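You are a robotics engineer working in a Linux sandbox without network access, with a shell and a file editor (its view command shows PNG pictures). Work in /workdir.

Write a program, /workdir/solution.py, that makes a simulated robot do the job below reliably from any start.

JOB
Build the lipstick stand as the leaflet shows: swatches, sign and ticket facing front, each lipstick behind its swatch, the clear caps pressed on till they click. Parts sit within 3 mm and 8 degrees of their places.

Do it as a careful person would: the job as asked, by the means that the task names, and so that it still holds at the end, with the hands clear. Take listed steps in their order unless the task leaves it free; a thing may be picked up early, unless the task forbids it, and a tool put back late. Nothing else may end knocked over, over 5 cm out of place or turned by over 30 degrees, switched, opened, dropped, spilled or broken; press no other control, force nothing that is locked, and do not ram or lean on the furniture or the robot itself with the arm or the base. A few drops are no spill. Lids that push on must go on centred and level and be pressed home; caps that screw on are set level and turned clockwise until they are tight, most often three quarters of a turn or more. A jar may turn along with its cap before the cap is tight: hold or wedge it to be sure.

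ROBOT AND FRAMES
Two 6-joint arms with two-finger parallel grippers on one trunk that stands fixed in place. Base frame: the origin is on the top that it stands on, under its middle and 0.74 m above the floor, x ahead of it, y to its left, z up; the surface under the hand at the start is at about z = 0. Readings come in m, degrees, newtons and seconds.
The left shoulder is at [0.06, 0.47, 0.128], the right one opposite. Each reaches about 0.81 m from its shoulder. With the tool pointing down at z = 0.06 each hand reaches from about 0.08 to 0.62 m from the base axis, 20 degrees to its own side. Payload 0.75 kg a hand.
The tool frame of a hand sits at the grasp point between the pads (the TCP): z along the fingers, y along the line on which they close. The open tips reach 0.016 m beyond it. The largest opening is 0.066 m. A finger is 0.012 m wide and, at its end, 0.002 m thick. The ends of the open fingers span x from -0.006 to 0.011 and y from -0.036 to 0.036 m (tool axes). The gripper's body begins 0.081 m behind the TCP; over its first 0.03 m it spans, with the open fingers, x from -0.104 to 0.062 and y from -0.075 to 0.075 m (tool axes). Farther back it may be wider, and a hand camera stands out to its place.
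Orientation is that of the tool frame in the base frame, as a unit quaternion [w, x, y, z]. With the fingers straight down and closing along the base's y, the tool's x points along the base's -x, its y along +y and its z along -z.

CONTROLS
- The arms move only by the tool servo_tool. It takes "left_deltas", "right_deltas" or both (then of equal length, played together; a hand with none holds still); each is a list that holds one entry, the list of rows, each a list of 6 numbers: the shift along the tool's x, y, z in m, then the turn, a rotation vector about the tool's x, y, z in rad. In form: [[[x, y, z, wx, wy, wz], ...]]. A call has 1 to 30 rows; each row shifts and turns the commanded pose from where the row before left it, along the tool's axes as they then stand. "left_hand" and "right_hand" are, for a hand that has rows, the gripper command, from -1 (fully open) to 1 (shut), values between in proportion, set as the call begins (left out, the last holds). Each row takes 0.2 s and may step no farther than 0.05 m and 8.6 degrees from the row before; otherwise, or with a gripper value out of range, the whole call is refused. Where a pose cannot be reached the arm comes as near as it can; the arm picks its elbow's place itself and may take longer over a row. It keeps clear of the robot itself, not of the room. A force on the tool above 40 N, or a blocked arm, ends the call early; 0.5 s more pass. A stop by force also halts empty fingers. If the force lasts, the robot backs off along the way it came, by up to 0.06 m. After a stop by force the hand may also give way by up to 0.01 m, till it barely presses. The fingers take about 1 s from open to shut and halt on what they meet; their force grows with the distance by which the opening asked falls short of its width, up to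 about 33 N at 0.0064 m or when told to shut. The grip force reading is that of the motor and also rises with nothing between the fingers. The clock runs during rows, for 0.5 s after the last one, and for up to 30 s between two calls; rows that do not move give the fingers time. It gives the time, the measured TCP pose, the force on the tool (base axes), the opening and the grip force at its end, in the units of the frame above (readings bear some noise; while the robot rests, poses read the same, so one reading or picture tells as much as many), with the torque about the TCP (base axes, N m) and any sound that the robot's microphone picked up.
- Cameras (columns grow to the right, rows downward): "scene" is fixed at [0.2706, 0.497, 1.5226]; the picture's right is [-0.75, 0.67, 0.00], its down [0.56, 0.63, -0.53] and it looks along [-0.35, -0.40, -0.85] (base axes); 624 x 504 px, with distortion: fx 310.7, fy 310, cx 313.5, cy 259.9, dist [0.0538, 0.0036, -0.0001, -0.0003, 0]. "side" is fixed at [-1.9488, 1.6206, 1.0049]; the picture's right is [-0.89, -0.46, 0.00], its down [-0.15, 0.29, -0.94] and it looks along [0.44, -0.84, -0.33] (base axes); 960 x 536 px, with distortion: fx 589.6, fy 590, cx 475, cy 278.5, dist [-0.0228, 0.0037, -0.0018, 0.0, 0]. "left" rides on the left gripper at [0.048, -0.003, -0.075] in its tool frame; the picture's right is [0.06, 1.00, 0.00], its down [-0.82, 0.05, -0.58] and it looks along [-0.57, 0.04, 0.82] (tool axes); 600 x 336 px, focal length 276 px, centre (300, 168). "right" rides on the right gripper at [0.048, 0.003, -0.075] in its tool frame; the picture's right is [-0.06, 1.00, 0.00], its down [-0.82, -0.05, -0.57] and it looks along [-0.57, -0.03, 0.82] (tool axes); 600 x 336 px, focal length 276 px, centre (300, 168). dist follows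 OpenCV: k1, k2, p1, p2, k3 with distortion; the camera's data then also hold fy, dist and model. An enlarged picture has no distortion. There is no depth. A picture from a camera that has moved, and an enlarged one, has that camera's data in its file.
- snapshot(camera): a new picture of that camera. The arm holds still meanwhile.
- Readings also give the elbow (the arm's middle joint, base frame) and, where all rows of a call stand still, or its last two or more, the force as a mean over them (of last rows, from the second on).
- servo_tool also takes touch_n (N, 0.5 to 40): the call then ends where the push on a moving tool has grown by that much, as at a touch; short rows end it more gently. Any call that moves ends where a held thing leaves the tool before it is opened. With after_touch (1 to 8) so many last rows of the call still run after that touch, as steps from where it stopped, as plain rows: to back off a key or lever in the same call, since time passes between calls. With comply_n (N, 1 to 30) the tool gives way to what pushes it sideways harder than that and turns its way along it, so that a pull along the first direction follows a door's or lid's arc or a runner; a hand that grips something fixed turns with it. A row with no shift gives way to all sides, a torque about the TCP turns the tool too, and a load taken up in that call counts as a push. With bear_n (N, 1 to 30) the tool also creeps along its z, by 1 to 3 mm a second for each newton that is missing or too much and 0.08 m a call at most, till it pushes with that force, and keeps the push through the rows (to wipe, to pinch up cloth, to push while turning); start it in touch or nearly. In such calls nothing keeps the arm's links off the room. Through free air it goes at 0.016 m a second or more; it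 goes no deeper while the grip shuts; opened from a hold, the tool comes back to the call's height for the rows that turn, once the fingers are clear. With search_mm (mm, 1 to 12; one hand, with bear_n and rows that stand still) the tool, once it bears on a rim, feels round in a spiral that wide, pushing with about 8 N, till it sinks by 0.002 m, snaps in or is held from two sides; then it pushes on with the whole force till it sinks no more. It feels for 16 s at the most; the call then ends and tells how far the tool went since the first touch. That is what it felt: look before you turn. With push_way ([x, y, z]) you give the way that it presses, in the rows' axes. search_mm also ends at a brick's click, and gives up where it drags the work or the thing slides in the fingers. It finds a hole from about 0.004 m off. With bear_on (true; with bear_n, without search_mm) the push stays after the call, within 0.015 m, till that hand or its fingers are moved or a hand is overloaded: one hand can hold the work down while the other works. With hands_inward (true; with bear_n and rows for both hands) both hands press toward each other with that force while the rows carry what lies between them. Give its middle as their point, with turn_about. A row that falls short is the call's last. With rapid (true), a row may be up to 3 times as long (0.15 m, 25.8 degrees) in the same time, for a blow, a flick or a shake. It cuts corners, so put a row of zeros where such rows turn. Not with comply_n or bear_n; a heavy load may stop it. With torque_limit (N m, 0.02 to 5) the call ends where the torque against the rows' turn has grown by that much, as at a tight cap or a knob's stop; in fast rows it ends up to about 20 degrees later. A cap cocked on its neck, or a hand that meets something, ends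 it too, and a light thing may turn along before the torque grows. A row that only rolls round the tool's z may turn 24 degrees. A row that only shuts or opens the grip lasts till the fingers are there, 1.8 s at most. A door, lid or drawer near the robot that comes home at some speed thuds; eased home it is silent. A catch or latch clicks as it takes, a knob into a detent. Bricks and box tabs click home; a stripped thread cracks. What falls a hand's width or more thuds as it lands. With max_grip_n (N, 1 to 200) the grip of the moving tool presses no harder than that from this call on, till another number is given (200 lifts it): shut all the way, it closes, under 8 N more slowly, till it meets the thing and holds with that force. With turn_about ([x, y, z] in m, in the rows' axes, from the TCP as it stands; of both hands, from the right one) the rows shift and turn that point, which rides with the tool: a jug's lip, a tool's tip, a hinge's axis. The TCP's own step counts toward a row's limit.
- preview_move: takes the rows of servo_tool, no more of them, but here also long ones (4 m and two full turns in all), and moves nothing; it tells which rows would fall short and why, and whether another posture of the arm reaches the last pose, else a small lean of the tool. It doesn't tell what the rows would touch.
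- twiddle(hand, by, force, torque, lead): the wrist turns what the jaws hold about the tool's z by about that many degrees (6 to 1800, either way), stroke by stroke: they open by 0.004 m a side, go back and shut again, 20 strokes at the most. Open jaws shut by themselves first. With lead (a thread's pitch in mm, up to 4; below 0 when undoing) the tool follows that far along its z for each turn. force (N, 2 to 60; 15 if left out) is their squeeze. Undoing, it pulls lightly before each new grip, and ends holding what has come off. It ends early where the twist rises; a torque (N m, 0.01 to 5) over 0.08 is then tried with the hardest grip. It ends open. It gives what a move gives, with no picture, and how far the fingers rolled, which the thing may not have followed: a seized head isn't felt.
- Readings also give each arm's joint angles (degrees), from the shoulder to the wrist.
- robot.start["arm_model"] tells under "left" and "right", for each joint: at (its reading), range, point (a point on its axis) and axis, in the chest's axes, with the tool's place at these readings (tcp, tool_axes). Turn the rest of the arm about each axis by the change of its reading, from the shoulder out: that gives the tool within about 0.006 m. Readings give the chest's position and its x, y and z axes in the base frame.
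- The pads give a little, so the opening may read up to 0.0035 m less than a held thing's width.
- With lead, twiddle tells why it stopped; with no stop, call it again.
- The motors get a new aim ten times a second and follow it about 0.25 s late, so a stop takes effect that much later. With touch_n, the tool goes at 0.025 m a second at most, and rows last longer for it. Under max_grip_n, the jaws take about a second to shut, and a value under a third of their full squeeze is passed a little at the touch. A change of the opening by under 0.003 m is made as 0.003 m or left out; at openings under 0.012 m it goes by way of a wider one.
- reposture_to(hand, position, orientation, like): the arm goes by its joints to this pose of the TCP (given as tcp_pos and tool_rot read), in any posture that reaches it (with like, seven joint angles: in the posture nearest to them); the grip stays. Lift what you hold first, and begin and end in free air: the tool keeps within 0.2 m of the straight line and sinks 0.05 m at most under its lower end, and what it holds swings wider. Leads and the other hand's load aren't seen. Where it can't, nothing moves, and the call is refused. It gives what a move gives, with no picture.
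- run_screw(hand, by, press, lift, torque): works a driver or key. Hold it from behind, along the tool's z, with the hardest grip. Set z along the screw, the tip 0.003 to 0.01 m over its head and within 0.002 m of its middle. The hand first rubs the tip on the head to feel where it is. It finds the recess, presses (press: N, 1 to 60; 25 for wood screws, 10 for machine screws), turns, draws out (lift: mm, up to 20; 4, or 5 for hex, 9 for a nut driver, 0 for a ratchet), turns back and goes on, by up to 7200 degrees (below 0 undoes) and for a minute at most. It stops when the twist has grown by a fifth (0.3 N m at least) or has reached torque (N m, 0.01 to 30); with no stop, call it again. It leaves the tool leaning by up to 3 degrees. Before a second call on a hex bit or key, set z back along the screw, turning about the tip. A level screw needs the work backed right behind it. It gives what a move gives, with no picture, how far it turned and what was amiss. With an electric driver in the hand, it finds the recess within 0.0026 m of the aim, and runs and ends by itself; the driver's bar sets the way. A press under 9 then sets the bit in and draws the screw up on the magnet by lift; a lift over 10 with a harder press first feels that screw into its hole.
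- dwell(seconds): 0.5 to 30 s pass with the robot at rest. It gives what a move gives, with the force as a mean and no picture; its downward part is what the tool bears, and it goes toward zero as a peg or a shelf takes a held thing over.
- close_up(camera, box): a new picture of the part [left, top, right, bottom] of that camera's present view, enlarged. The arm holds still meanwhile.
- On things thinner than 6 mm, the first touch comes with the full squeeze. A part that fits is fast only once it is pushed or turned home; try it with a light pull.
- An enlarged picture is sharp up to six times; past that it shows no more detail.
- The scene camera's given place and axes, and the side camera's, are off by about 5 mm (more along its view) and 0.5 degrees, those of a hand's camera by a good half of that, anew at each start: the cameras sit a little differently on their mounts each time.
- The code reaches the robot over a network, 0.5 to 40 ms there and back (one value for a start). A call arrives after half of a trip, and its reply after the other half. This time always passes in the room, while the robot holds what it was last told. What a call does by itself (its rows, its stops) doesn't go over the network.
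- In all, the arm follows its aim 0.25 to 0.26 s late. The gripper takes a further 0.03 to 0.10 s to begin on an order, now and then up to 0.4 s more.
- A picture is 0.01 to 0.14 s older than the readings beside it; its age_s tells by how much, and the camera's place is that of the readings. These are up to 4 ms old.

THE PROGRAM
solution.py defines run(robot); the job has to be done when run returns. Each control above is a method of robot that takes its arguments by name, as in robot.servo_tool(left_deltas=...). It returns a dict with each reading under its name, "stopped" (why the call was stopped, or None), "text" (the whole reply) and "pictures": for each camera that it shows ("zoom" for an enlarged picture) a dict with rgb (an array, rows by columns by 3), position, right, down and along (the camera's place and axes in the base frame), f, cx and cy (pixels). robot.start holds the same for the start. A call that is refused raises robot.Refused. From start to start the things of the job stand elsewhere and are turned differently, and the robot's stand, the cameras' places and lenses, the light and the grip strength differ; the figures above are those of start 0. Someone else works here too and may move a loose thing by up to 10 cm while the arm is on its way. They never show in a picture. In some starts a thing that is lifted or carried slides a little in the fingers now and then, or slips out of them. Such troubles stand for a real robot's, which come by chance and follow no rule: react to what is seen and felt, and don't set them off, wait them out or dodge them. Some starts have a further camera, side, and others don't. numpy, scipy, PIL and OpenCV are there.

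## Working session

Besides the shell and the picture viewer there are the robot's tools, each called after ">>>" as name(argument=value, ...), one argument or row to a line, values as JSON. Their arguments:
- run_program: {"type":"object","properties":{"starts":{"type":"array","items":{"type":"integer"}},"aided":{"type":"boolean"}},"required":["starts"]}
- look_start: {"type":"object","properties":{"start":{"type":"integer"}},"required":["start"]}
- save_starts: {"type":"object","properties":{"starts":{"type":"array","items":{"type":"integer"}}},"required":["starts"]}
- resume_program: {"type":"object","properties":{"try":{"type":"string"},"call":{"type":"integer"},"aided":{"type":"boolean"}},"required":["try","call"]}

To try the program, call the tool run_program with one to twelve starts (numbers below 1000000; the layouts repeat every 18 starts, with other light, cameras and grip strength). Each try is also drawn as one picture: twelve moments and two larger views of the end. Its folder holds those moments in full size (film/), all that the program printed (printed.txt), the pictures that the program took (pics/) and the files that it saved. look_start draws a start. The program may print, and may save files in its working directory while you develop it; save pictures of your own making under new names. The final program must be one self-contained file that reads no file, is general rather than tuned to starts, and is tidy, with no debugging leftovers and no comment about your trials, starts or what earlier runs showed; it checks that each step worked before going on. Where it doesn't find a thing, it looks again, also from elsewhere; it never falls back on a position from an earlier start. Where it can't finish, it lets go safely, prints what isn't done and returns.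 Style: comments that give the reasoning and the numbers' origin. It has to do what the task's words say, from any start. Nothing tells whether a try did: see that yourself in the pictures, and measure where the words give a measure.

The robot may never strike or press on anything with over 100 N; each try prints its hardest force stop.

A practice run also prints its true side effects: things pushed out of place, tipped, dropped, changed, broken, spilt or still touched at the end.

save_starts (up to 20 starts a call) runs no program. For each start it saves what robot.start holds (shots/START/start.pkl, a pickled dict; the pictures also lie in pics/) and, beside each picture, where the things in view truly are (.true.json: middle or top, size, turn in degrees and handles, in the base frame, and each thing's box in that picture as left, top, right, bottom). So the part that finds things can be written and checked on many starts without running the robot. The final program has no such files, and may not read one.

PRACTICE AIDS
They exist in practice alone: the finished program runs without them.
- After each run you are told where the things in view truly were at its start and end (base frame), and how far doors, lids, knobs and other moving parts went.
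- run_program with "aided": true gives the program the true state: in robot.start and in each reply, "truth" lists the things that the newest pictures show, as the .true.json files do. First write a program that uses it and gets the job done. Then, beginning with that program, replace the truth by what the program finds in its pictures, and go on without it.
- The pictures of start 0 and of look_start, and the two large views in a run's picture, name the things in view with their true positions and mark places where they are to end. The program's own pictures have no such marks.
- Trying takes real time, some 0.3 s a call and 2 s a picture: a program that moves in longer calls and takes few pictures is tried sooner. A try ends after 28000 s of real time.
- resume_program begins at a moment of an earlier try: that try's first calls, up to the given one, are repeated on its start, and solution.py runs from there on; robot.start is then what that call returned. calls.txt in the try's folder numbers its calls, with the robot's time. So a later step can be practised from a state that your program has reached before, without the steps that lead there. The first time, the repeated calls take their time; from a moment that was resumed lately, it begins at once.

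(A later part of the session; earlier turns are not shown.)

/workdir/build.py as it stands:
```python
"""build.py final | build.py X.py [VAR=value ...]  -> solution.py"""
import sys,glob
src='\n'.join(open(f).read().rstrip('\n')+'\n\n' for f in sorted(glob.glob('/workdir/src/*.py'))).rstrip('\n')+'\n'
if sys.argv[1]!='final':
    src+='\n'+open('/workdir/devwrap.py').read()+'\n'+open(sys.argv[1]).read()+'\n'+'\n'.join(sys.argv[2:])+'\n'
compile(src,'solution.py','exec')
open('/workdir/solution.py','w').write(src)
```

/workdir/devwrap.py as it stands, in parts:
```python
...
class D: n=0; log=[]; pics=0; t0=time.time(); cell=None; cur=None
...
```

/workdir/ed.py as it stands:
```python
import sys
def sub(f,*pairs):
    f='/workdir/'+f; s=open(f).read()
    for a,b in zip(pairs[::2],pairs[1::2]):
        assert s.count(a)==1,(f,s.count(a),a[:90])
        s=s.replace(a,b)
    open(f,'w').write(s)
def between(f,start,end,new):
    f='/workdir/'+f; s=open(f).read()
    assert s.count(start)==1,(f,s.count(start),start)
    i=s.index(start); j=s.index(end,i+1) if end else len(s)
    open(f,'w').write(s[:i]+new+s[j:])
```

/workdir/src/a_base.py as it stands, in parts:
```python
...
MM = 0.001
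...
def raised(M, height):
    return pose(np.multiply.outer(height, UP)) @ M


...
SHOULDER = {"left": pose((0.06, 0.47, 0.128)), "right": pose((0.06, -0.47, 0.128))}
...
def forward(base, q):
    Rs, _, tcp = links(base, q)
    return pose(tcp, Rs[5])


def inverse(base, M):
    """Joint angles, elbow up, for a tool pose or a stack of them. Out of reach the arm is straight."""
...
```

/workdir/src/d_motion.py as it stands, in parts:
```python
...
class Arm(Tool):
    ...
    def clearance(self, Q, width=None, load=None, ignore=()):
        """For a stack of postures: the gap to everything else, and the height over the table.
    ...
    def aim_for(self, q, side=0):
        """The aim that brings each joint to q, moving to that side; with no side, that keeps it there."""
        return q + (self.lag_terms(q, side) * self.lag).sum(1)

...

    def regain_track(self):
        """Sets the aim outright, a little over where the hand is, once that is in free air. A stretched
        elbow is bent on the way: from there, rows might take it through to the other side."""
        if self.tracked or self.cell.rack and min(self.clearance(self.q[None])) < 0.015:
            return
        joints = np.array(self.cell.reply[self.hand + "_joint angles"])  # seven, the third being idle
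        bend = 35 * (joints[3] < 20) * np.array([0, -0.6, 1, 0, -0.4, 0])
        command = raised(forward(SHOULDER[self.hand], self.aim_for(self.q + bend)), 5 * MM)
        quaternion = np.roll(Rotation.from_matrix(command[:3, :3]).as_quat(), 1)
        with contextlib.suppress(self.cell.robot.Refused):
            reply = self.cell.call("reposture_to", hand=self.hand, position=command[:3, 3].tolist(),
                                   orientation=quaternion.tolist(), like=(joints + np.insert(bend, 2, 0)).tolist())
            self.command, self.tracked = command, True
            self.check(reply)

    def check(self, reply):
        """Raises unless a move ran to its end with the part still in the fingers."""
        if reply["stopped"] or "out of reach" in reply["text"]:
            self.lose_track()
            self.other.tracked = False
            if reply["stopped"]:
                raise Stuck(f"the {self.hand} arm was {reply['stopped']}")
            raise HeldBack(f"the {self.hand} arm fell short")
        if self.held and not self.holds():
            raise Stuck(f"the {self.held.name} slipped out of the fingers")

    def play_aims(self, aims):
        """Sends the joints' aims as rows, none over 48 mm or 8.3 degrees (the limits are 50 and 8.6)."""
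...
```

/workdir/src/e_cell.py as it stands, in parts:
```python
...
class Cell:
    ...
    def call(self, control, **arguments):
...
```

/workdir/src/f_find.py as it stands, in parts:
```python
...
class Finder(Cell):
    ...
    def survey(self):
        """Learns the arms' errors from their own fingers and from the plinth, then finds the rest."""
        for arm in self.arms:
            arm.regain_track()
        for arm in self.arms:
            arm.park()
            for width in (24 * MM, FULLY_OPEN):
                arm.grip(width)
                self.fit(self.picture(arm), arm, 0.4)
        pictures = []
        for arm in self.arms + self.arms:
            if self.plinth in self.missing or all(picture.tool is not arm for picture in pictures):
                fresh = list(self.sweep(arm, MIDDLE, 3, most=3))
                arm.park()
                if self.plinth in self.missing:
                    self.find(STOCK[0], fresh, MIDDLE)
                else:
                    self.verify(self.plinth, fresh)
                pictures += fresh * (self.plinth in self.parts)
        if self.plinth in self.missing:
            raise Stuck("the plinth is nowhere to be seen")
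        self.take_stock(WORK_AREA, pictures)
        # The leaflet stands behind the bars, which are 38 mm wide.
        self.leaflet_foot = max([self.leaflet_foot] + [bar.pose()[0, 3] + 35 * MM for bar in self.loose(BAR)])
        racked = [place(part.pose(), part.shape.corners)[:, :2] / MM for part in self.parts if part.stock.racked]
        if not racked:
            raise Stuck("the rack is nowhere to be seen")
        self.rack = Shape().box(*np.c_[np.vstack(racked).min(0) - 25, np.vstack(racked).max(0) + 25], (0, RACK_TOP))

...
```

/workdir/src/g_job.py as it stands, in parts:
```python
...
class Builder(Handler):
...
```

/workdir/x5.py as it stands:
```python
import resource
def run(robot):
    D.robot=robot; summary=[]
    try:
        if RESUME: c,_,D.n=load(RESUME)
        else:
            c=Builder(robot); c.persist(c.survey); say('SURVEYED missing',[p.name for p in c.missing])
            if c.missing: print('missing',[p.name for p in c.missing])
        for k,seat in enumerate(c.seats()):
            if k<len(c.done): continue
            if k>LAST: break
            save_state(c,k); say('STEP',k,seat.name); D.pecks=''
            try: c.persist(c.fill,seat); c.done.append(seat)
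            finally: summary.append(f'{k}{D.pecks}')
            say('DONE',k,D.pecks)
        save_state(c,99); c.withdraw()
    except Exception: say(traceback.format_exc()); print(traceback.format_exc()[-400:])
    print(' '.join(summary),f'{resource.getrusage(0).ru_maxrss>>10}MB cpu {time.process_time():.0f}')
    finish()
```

>>> run_program(
  starts=[6],
  aided=true,
)

```text
start 6: the program ran to its end; ended at 13 s after 9 calls; force stops 0; side effects: none; picture: runs/026_start6/film.png
truly, at the start (base frame, m): lipstick stand plinth middle [0.255, -0.038, 0.011], turned -84.0 degrees; stepped side panel middle [0.341, 0.21, 0.066], turned -90.0 degrees; stepped side panel middle [0.341, 0.15, 0.066], turned -90.0 degrees; pale swatch bar middle [0.356, -0.359, 0.008], turned -99.0 degrees; dark swatch bar middle [0.433, -0.32, 0.008], turned -93.0 degrees; header sign middle [0.453, 0.23, 0.047], turned -90.0 degrees; price ticket middle [0.336, 0.29, 0.028], turned -90.0 degrees; white swab cup middle [0.241, 0.155, 0.021], turned -62.0 degrees; grey swab cup middle [0.223, 0.236, 0.021], turned -81.0 degrees; beige lipstick middle [0.371, -0.214, 0.034], turned -124.0 degrees; pink lipstick middle [0.277, -0.201, 0.034], turned -89.0 degrees; orange lipstick middle [0.291, -0.441, 0.034], turned -94.0 degrees; red lipstick middle [0.328, -0.2, 0.034], turned -78.0 degrees; purple lipstick middle [0.156, -0.368, 0.034], turned -63.0 degrees; brown lipstick middle [0.272, -0.333, 0.034], turned -116.0 degrees; lipstick cap middle [0.231, -0.195, 0.022], turned -121.0 degrees
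truly, at the end (base frame, m): lipstick stand plinth middle [0.255, -0.038, 0.011], turned -84.0 degrees; stepped side panel middle [0.341, 0.21, 0.066], turned -90.0 degrees; stepped side panel middle [0.341, 0.15, 0.066], turned -90.0 degrees; pale swatch bar middle [0.356, -0.359, 0.008], turned -99.0 degrees; dark swatch bar middle [0.433, -0.32, 0.008], turned -93.0 degrees; header sign middle [0.453, 0.23, 0.047], turned -90.0 degrees; price ticket middle [0.336, 0.29, 0.028], turned -90.0 degrees; white swab cup middle [0.241, 0.155, 0.021], turned -62.0 degrees; grey swab cup middle [0.223, 0.236, 0.021], turned -81.0 degrees; beige lipstick middle [0.371, -0.214, 0.034], turned -124.0 degrees; pink lipstick middle [0.277, -0.201, 0.034], turned -89.0 degrees; orange lipstick middle [0.291, -0.441, 0.034], turned -94.0 degrees; red lipstick middle [0.328, -0.2, 0.034], turned -78.0 degrees; purple lipstick middle [0.156, -0.368, 0.034], turned -63.0 degrees; brown lipstick middle [0.272, -0.333, 0.034], turned -116.0 degrees; lipstick cap middle [0.231, -0.195, 0.022], turned -121.0 degrees
start [64.6, 53.0, 0.0, 9.6, 0.0, 119.7, 64.3] [-64.56  50.01  15.6   -0.05 116.7  -64.35] [0.2891, -0.0119, 0.1992] [-64.56  50.01  15.6   -0.05 116.7  -64.35]
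regain [64.6, 54.4, 0.0, 2.0, 0.0, 126.7, 64.3] [-64.57  44.84  21.23   0.05 116.95 -64.31] [0.2825, 0.0025, 0.2207] [-64.56  28.22  48.64  -0.04 103.93 -64.35]
[[-64.57  44.84  21.23   0.05 116.95 -64.31]
 [ -4.76 -21.92 104.07   0.    97.85  -4.76]]
0 [61.3, 51.6, 0.0, 5.1, -0.1, 126.9, 61.1] [-61.31  45.18  17.93   0.09 120.38 -61.15] [0.3053, 0.0223, 0.2333] [-61.26  39.1   25.6    0.06 115.77 -61.03]
5 [52.6, 31.2, 0.0, 37.8, 0.1, 113.0, 52.4] [-52.63  31.14  37.86  -0.1  112.95 -52.44] [0.3509, 0.0885, 0.2617] [-52.63  28.94  38.17  -0.08 112.42 -52.36]
10 [40.2, 17.9, 0.0, 54.8, -0.4, 109.1, 40.0] [-40.23  17.72  54.95   0.41 109.   -40.11] [0.3884, 0.1939, 0.2852] [-40.13  15.65  55.37   0.31 108.6  -39.91]
15 [26.5, 2.4, 0.0, 73.9, 0.0, 104.7, 26.4] [-26.59   2.31  74.01   0.16 104.65 -26.43] [0.3823, 0.3093, 0.2966] [-26.42   0.69  74.36  -0.14 104.31 -26.24]
20 [14.7, -10.9, 0.0, 90.4, 0.1, 101.2, 14.5] [-14.64 -10.97  90.51  -0.06 101.15 -14.53] [0.3448, 0.3954, 0.2887] [-14.41 -12.29  90.92  -0.22 100.55 -14.31]
25 [7.0, -19.7, 0.0, 101.5, -0.1, 98.4, 7.1] [ -7.01 -19.82 101.65   0.1   98.3   -7.11] [0.3094, 0.4397, 0.2735] [ -6.62 -20.73 101.65   0.04  98.    -6.59]
30 [4.7, -21.9, 0.0, 104.2, 0.0, 97.6, 4.7] [ -4.68 -22.06 104.36   0.02  97.48  -4.68] [0.3002, 0.4504, 0.2691] [ -4.52 -22.85 104.31  -0.23  97.43  -4.45]
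```

```bash
cd /workdir && cat > x7.py <<'E'
def run(robot):
    D.robot=robot
    c=Builder(robot); L,R=c.arms
    print([j['range'] for j in robot.start['arm_model']['left']['joints']] if 'joints' in robot.start['arm_model']['left'] else str(robot.start['arm_model']['left'])[:900])
    q=L.q.copy()
    for e in (50,70,90):
        g=q+(e-q[2])*np.array([0,-.7,1,0,-.3,0]); M=forward(SHOULDER['left'],g)
        like=[-g[0],g[1],0,g[2],0,g[4],-g[5]]
        try: r=c.call('reposture_to',hand='left',position=M[:3,3].tolist(),orientation=np.roll(Rotation.from_matrix(M[:3,:3]).as_quat(),1).tolist(),like=like)
        except robot.Refused as x: print('refused',x); continue
        print(np.array(like),M[:3,3]*1000,r['left_joint angles'],r['left_tcp_pos'],r['clock'],[l for l in r['text'].split('\n') if not re.match('left_|right_|chest|clock',l)])
E
python build.py x7.py
```

```text
(no output)
```

>>> resume_program(
  try="026_start6",
  call=0,
  aided=true,
)

```text
refused: call: 1 to 9 in that try
```

>>> run_program(
  starts=[6],
  aided=true,
)

```text
start 6: the program ran to its end; ended at 4 s after 3 calls; force stops 0; side effects: none; picture: runs/027_start6/film.png
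truly, at the start (base frame, m): lipstick stand plinth middle [0.255, -0.038, 0.011], turned -84.0 degrees; stepped side panel middle [0.341, 0.21, 0.066], turned -90.0 degrees; stepped side panel middle [0.341, 0.15, 0.066], turned -90.0 degrees; pale swatch bar middle [0.356, -0.359, 0.008], turned -99.0 degrees; dark swatch bar middle [0.433, -0.32, 0.008], turned -93.0 degrees; header sign middle [0.453, 0.23, 0.047], turned -90.0 degrees; price ticket middle [0.336, 0.29, 0.028], turned -90.0 degrees; white swab cup middle [0.241, 0.155, 0.021], turned -62.0 degrees; grey swab cup middle [0.223, 0.236, 0.021], turned -81.0 degrees; beige lipstick middle [0.371, -0.214, 0.034], turned -124.0 degrees; pink lipstick middle [0.277, -0.201, 0.034], turned -89.0 degrees; orange lipstick middle [0.291, -0.441, 0.034], turned -94.0 degrees; red lipstick middle [0.328, -0.2, 0.034], turned -78.0 degrees; purple lipstick middle [0.156, -0.368, 0.034], turned -63.0 degrees; brown lipstick middle [0.272, -0.333, 0.034], turned -116.0 degrees; lipstick cap middle [0.231, -0.195, 0.022], turned -121.0 degrees
truly, at the end (base frame, m): lipstick stand plinth middle [0.255, -0.038, 0.011], turned -84.0 degrees; stepped side panel middle [0.341, 0.21, 0.066], turned -90.0 degrees; stepped side panel middle [0.341, 0.15, 0.066], turned -90.0 degrees; pale swatch bar middle [0.356, -0.359, 0.008], turned -99.0 degrees; dark swatch bar middle [0.433, -0.32, 0.008], turned -93.0 degrees; header sign middle [0.453, 0.23, 0.047], turned -90.0 degrees; price ticket middle [0.336, 0.29, 0.028], turned -90.0 degrees; white swab cup middle [0.241, 0.155, 0.021], turned -62.0 degrees; grey swab cup middle [0.223, 0.236, 0.021], turned -81.0 degrees; beige lipstick middle [0.371, -0.214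, 0.034], turned -124.0 degrees; pink lipstick middle [0.277, -0.201, 0.034], turned -89.0 degrees; orange lipstick middle [0.291, -0.441, 0.034], turned -94.0 degrees; red lipstick middle [0.328, -0.2, 0.034], turned -78.0 degrees; purple lipstick middle [0.156, -0.368, 0.034], turned -63.0 degrees; brown lipstick middle [0.272, -0.333, 0.034], turned -116.0 degrees; lipstick cap middle [0.231, -0.195, 0.022], turned -121.0 degrees
{'at': [64.58, 53.02, 0.0, 9.62, 0.01, 119.72, 64.29], 'range': [[-175.0, 175.0], [-104.0, 70.0], [0.0, 0.0], [2.0, 178.0], [-175.0, 175.0], [-105.0, 126.0], [-175.0, 175.0]], 'point': [[0.06, 0.47, -0.048], [0.06, 0.47, 0.0], [0.06, 0.47, 0.0], [0.1783, 0.2212, 0.1329], [0.2545, 0.0608, 0.2248], [0.2926, -0.0195, 0.2708], [0.2908, -0.0156, 0.1661]], 'axis': [[0.0, 0.0, -1.0], [0.9032, 0.4293, 0.0], [0.0, 0.0, 0.0], [0.9032, 0.4293, 0.0], [-0.3813, 0.8022, -0.4596], [0.9032, 0.4292, -0.0002], [0.0179, -0.0372, 0.9991]], 'slides': [False, False, False, False, False, False, False], 'tcp': [0.2891, -0.012, 0.0712], 'tool_axes': [[-0.9998, 0.0041, 0.0172], [0.0047, 0.9993, 0.0371], [-0.0171, 0.0372, -0.9992]]}
[ 64.56  25.93   0.    50.     0.   106.38  64.35] [260.95  47.24 244.99] [64.6, 53.8, 0.0, 2.0, 0.0, 126.7, 64.3] [0.2819, 0.0034, 0.2267] 1.6 []
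[ 64.56  11.93   0.    70.     0.   100.38  64.35] [235.86  99.97 251.72] [64.6, 53.8, 0.0, 2.0, 0.0, 126.7, 64.3] [0.2819, 0.0034, 0.2267] 2.7 []
[64.56 -2.07  0.   90.    0.   94.38 64.35] [206.3  162.11 241.29] [64.6, 53.8, 0.0, 2.0, 0.0, 126.7, 64.3] [0.2819, 0.0034, 0.2267] 3.8 []
```

```bash
cd /workdir && cat > x7.py <<'E'
def run(robot):
    D.robot=robot
    c=Builder(robot); L,R=c.arms
    def show(t): print(t,c.reply['left_joint angles'][1:6:2],L.q[1:3],[l[:60] for l in c.reply['text'].split('\n') if not re.match('left_|right_|chest|clock|left joints',l)])
    def go(e,n,out=0):
        q=L.q+(e-L.q[2])*np.array([0,-.5,1,0,-.5,0])
        try: L.play_aims([L.aim_for(x) for x in np.linspace(L.q,q,n+1)[1:]]+[L.aim_for(q)])
        except Stuck as x: pass
        show(e)
    for k in range(4):
        go(11.3,3); go(20,4); go(35,4)
        if c.reply['left_joint angles'][3]>15: break
E
python build.py x7.py
```

```text
(no output)
```

>>> run_program(
  starts=[6],
  aided=true,
)

```text
start 6: the program ran to its end; ended at 16 s after 12 calls; force stops 0; side effects: none; picture: runs/028_start6/film.png
truly, at the start (base frame, m): lipstick stand plinth middle [0.255, -0.038, 0.011], turned -84.0 degrees; stepped side panel middle [0.341, 0.21, 0.066], turned -90.0 degrees; stepped side panel middle [0.341, 0.15, 0.066], turned -90.0 degrees; pale swatch bar middle [0.356, -0.359, 0.008], turned -99.0 degrees; dark swatch bar middle [0.433, -0.32, 0.008], turned -93.0 degrees; header sign middle [0.453, 0.23, 0.047], turned -90.0 degrees; price ticket middle [0.336, 0.29, 0.028], turned -90.0 degrees; white swab cup middle [0.241, 0.155, 0.021], turned -62.0 degrees; grey swab cup middle [0.223, 0.236, 0.021], turned -81.0 degrees;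 beige lipstick middle [0.371, -0.214, 0.034], turned -124.0 degrees; pink lipstick middle [0.277, -0.201, 0.034], turned -89.0 degrees; orange lipstick middle [0.291, -0.441, 0.034], turned -94.0 degrees; red lipstick middle [0.328, -0.2, 0.034], turned -78.0 degrees; purple lipstick middle [0.156, -0.368, 0.034], turned -63.0 degrees; brown lipstick middle [0.272, -0.333, 0.034], turned -116.0 degrees; lipstick cap middle [0.231, -0.195, 0.022], turned -121.0 degrees
truly, at the end (base frame, m): lipstick stand plinth middle [0.255, -0.038, 0.011], turned -84.0 degrees; stepped side panel middle [0.341, 0.21, 0.066], turned -90.0 degrees; stepped side panel middle [0.341, 0.15, 0.066], turned -90.0 degrees; pale swatch bar middle [0.356, -0.359, 0.008], turned -99.0 degrees; dark swatch bar middle [0.433, -0.32, 0.008], turned -93.0 degrees; header sign middle [0.453, 0.23, 0.047], turned -90.0 degrees; price ticket middle [0.336, 0.29, 0.028], turned -90.0 degrees; white swab cup middle [0.241, 0.155, 0.021], turned -62.0 degrees; grey swab cup middle [0.223, 0.236, 0.021], turned -81.0 degrees; beige lipstick middle [0.371, -0.214, 0.034], turned -124.0 degrees; pink lipstick middle [0.277, -0.201, 0.034], turned -89.0 degrees; orange lipstick middle [0.291, -0.441, 0.034], turned -94.0 degrees; red lipstick middle [0.328, -0.2, 0.034], turned -78.0 degrees; purple lipstick middle [0.156, -0.368, 0.034], turned -63.0 degrees; brown lipstick middle [0.272, -0.333, 0.034], turned -116.0 degrees; lipstick cap middle [0.231, -0.195, 0.022], turned -121.0 degrees
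11.3 [53.1, 8.6, 120.1] [49.9  15.03] []
20 [53.0, 5.4, 121.6] [47.03 17.52] []
35 [53.1, 2.0, 123.5] [43.71 20.93] ['left hand out of reach, approached as far as the arm can: ro']
11.3 [49.3, 9.5, 119.8] [45.75 16.67] []
20 [50.4, 4.0, 122.4] [42.85 19.17] []
35 [50.6, 3.0, 123.0] [42.59 19.05] ['left hand out of reach, approached as far as the arm can: ro']
11.3 [47.6, 6.2, 121.1] [42.2  17.03] []
20 [46.2, 3.6, 122.1] [38.3  19.47] []
35 [45.3, 2.7, 122.5] [36.37 20.71] ['left hand out of reach, approached as far as the arm can: ro']
11.3 [41.8, 7.1, 119.8] [36.89 16.95] []
20 [41.0, 5.5, 120.3] [34.96 17.56] []
35 [40.2, 2.8, 121.6] [31.52 20.31] ['left hand out of reach, approached as far as the arm can: ro']
```

```bash
cd /workdir && cat > x7.py <<'E'
def run(robot):
    D.robot=robot
    c=Builder(robot); L,R=c.arms
    def show(t): print(t,c.reply['clock'],c.reply['left_joint angles'][1:6:2],L.q[1:3],[l[:30] for l in c.reply['text'].split('\n') if not re.match('left_|right_|chest|clock|left joints',l)])
    q0=L.q.copy()
    def at(e): return L.aim_for(q0+(e-q0[2])*np.array([0,-.6,1,0,-.4,0]))
    def go(e,n):
        try: L.play_aims(np.linspace(inverse(SHOULDER['left'],L.command),at(e),n+1)[1:])
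        except Stuck as x: pass
        show(e)
    for e in (17,28):
        M=forward(SHOULDER['left'],at(e)); like=np.array(c.reply['left_joint angles'])+30*np.array([0,-.6,0,1,0,-.4,0])
        try: c.call('reposture_to',hand='left',position=M[:3,3].tolist(),orientation=np.roll(Rotation.from_matrix(M[:3,:3]).as_quat(),1).tolist(),like=like.tolist()); L.command=M
        except robot.Refused as x: print('refused',x)
        show('re'); go(e,5); go(14,4); go(14,6); go(20,4); go(35,4)
        if c.reply['left_joint angles'][3]>15: break
E
python build.py x7.py
```

```text
(no output)
```

>>> run_program(
  starts=[6],
  aided=true,
)

```text
start 6: the program ran to its end; ended at 16 s after 12 calls; force stops 0; side effects: none; picture: runs/029_start6/film.png
truly, at the start (base frame, m): lipstick stand plinth middle [0.255, -0.038, 0.011], turned -84.0 degrees; stepped side panel middle [0.341, 0.21, 0.066], turned -90.0 degrees; stepped side panel middle [0.341, 0.15, 0.066], turned -90.0 degrees; pale swatch bar middle [0.356, -0.359, 0.008], turned -99.0 degrees; dark swatch bar middle [0.433, -0.32, 0.008], turned -93.0 degrees; header sign middle [0.453, 0.23, 0.047], turned -90.0 degrees; price ticket middle [0.336, 0.29, 0.028], turned -90.0 degrees; white swab cup middle [0.241, 0.155, 0.021], turned -62.0 degrees; grey swab cup middle [0.223, 0.236, 0.021], turned -81.0 degrees; beige lipstick middle [0.371, -0.214, 0.034], turned -124.0 degrees; pink lipstick middle [0.277, -0.201, 0.034], turned -89.0 degrees; orange lipstick middle [0.291, -0.441, 0.034], turned -94.0 degrees; red lipstick middle [0.328, -0.2, 0.034], turned -78.0 degrees; purple lipstick middle [0.156, -0.368, 0.034], turned -63.0 degrees; brown lipstick middle [0.272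, -0.333, 0.034], turned -116.0 degrees; lipstick cap middle [0.231, -0.195, 0.022], turned -121.0 degrees
truly, at the end (base frame, m): lipstick stand plinth middle [0.255, -0.038, 0.011], turned -84.0 degrees; stepped side panel middle [0.341, 0.21, 0.066], turned -90.0 degrees; stepped side panel middle [0.341, 0.15, 0.066], turned -90.0 degrees; pale swatch bar middle [0.356, -0.359, 0.008], turned -99.0 degrees; dark swatch bar middle [0.433, -0.32, 0.008], turned -93.0 degrees; header sign middle [0.453, 0.23, 0.047], turned -90.0 degrees; price ticket middle [0.336, 0.29, 0.028], turned -90.0 degrees; white swab cup middle [0.241, 0.155, 0.021], turned -62.0 degrees; grey swab cup middle [0.223, 0.236, 0.021], turned -81.0 degrees; beige lipstick middle [0.371, -0.214, 0.034], turned -124.0 degrees; pink lipstick middle [0.277, -0.201, 0.034], turned -89.0 degrees; orange lipstick middle [0.291, -0.441, 0.034], turned -94.0 degrees; red lipstick middle [0.328, -0.2, 0.034], turned -78.0 degrees; purple lipstick middle [0.156, -0.368, 0.034], turned -63.0 degrees; brown lipstick middle [0.272, -0.333, 0.034], turned -116.0 degrees; lipstick cap middle [0.231, -0.195, 0.022], turned -121.0 degrees
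re 0.9 [53.5, 9.1, 120.1] [51.17 13.68] []
17 2.4 [53.5, 9.1, 120.1] [51.17 13.68] []
14 3.7 [52.0, 11.6, 118.8] [50.99 13.48] []
14 5.5 [52.0, 11.6, 118.8] [50.99 13.48] []
20 6.8 [53.9, 5.8, 122.4] [48.14 17.41] []
35 7.7 [54.6, 3.5, 124.0] [46.67 19.34] ['left hand out of reach, approa']
re 8.9 [54.9, 2.0, 125.4] [45.53 20.84] []
28 10.4 [54.9, 2.0, 125.4] [45.57 20.73] []
14 11.8 [55.0, 6.5, 121.2] [49.26 18.  ] []
14 13.5 [55.0, 6.3, 121.3] [49.9  16.46] []
20 14.8 [54.9, 3.4, 123.3] [46.58 20.19] []
35 15.9 [55.1, 2.0, 124.7] [46.01 20.31] ['left hand out of reach, approa']
```

```bash
cd /workdir && cat > x7.py <<'E'
def run(robot):
    D.robot=robot
    c=Builder(robot); L,R=c.arms
    def show(t): print(t,c.reply['clock'],c.reply['left_joint angles'][1:6:2],c.reply['left_tcp_pos'][2],[l[:30] for l in c.reply['text'].split('\n') if not re.match('left_|right_|chest|clock|left joints',l)])
    q0=L.q.copy()
    def at(up,e): return q0+(e-q0[2])*np.array([0,-.5,1,0,-.5,0])+up*np.array([0,-1,0,0,1,0])
    def go(up,e,n):
        try: L.play_aims(np.linspace(inverse(SHOULDER['left'],L.command),at(up,e),n+1)[1:])
        except Stuck as x: pass
        show((up,e))
    for k in range(2):
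        go(12,11.5,6); go(6,11.5,4); go(2,22,4); go(2,40,4)
        if c.reply['left_joint angles'][3]>15: break
E
python build.py x7.py
```

```text
(no output)
```

>>> run_program(
  starts=[6],
  aided=true,
)

```text
start 6: the program ran to its end; ended at 6 s after 4 calls; force stops 0; side effects: none; picture: runs/030_start6/film.png
truly, at the start (base frame, m): lipstick stand plinth middle [0.255, -0.038, 0.011], turned -84.0 degrees; stepped side panel middle [0.341, 0.21, 0.066], turned -90.0 degrees; stepped side panel middle [0.341, 0.15, 0.066], turned -90.0 degrees; pale swatch bar middle [0.356, -0.359, 0.008], turned -99.0 degrees; dark swatch bar middle [0.433, -0.32, 0.008], turned -93.0 degrees; header sign middle [0.453, 0.23, 0.047], turned -90.0 degrees; price ticket middle [0.336, 0.29, 0.028], turned -90.0 degrees; white swab cup middle [0.241, 0.155, 0.021], turned -62.0 degrees; grey swab cup middle [0.223, 0.236, 0.021], turned -81.0 degrees; beige lipstick middle [0.371, -0.214, 0.034], turned -124.0 degrees; pink lipstick middle [0.277, -0.201, 0.034], turned -89.0 degrees; orange lipstick middle [0.291, -0.441, 0.034], turned -94.0 degrees; red lipstick middle [0.328, -0.2, 0.034], turned -78.0 degrees; purple lipstick middle [0.156, -0.368, 0.034], turned -63.0 degrees; brown lipstick middle [0.272, -0.333, 0.034], turned -116.0 degrees; lipstick cap middle [0.231, -0.195, 0.022], turned -121.0 degrees
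truly, at the end (base frame, m): lipstick stand plinth middle [0.255, -0.038, 0.011], turned -84.0 degrees; stepped side panel middle [0.341, 0.21, 0.066], turned -90.0 degrees; stepped side panel middle [0.341, 0.15, 0.066], turned -90.0 degrees; pale swatch bar middle [0.356, -0.359, 0.008], turned -99.0 degrees; dark swatch bar middle [0.433, -0.32, 0.008], turned -93.0 degrees; header sign middle [0.453, 0.23, 0.047], turned -90.0 degrees; price ticket middle [0.336, 0.29, 0.028], turned -90.0 degrees; white swab cup middle [0.241, 0.155, 0.021], turned -62.0 degrees; grey swab cup middle [0.223, 0.236, 0.021], turned -81.0 degrees; beige lipstick middle [0.371, -0.214, 0.034], turned -124.0 degrees; pink lipstick middle [0.277, -0.201, 0.034], turned -89.0 degrees; orange lipstick middle [0.291, -0.441, 0.034], turned -94.0 degrees; red lipstick middle [0.328, -0.2, 0.034], turned -78.0 degrees; purple lipstick middle [0.156, -0.368, 0.034], turned -63.0 degrees; brown lipstick middle [0.272, -0.333, 0.034], turned -116.0 degrees; lipstick cap middle [0.231, -0.195, 0.022], turned -121.0 degrees
(12, 11.5) 1.8 [36.1, 20.5, 125.4] 0.3003 []
(6, 11.5) 3.1 [42.9, 17.0, 122.1] 0.2582 []
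(2, 22) 4.4 [44.7, 21.4, 115.7] 0.2211 []
(2, 40) 5.8 [37.0, 39.6, 106.6] 0.2022 []
```

```bash
cd /workdir && cat > t.py <<'E'
from ed import *
f='src/d_motion.py'
between(f,'    def regain_track(self):','    def check(','''    def regain_track(self):
        """Sets the aim outright, a little over where the hand is, once that is in free air."""
        if self.tracked or self.cell.rack and min(self.clearance(self.q[None])) < 0.015:
            return
        command = raised(forward(SHOULDER[self.hand], self.aim_for(self.q)), 5 * MM)
        quaternion = np.roll(Rotation.from_matrix(command[:3, :3]).as_quat(), 1)
        with contextlib.suppress(self.cell.robot.Refused):
            reply = self.cell.call("reposture_to", hand=self.hand, position=command[:3, 3].tolist(),
                                   orientation=quaternion.tolist(), like=self.cell.reply[self.hand + "_joint angles"])
            self.command, self.tracked = command, True
            self.check(reply)

    def bend_elbow(self):
        """An elbow that starts at or past its stretch (11 degrees) would follow rows to the wrong side,
        up to its stop. An arc up and down again at full stretch swings it over to the right one."""
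        for _ in range(3):
            start = self.q
            if self.cell.reply[self.hand + "_joint angles"][3] > 19:
                return
            for rise, elbow in ((12, 11.5), (6, 11.5), (2, 22), (2, 40)):
                goal = start + np.array([rise, (elbow - start[2]) / 2]) @ [[0, -1, 0, 0, 1, 0], [0, -1, 2, 0, -1, 0]]
                with contextlib.suppress(HeldBack):
                    self.play_aims(np.linspace(inverse(SHOULDER[self.hand], self.command), goal, 6)[1:])

''')
sub('src/f_find.py','''        for arm in self.arms:
            arm.regain_track()
''','''        for arm in self.arms:
            arm.bend_elbow()
            arm.regain_track()
''')
E
python t.py; python build.py x5.py SAVE_PICS=True && python -c "import solution"
```

```text
(no output)
```

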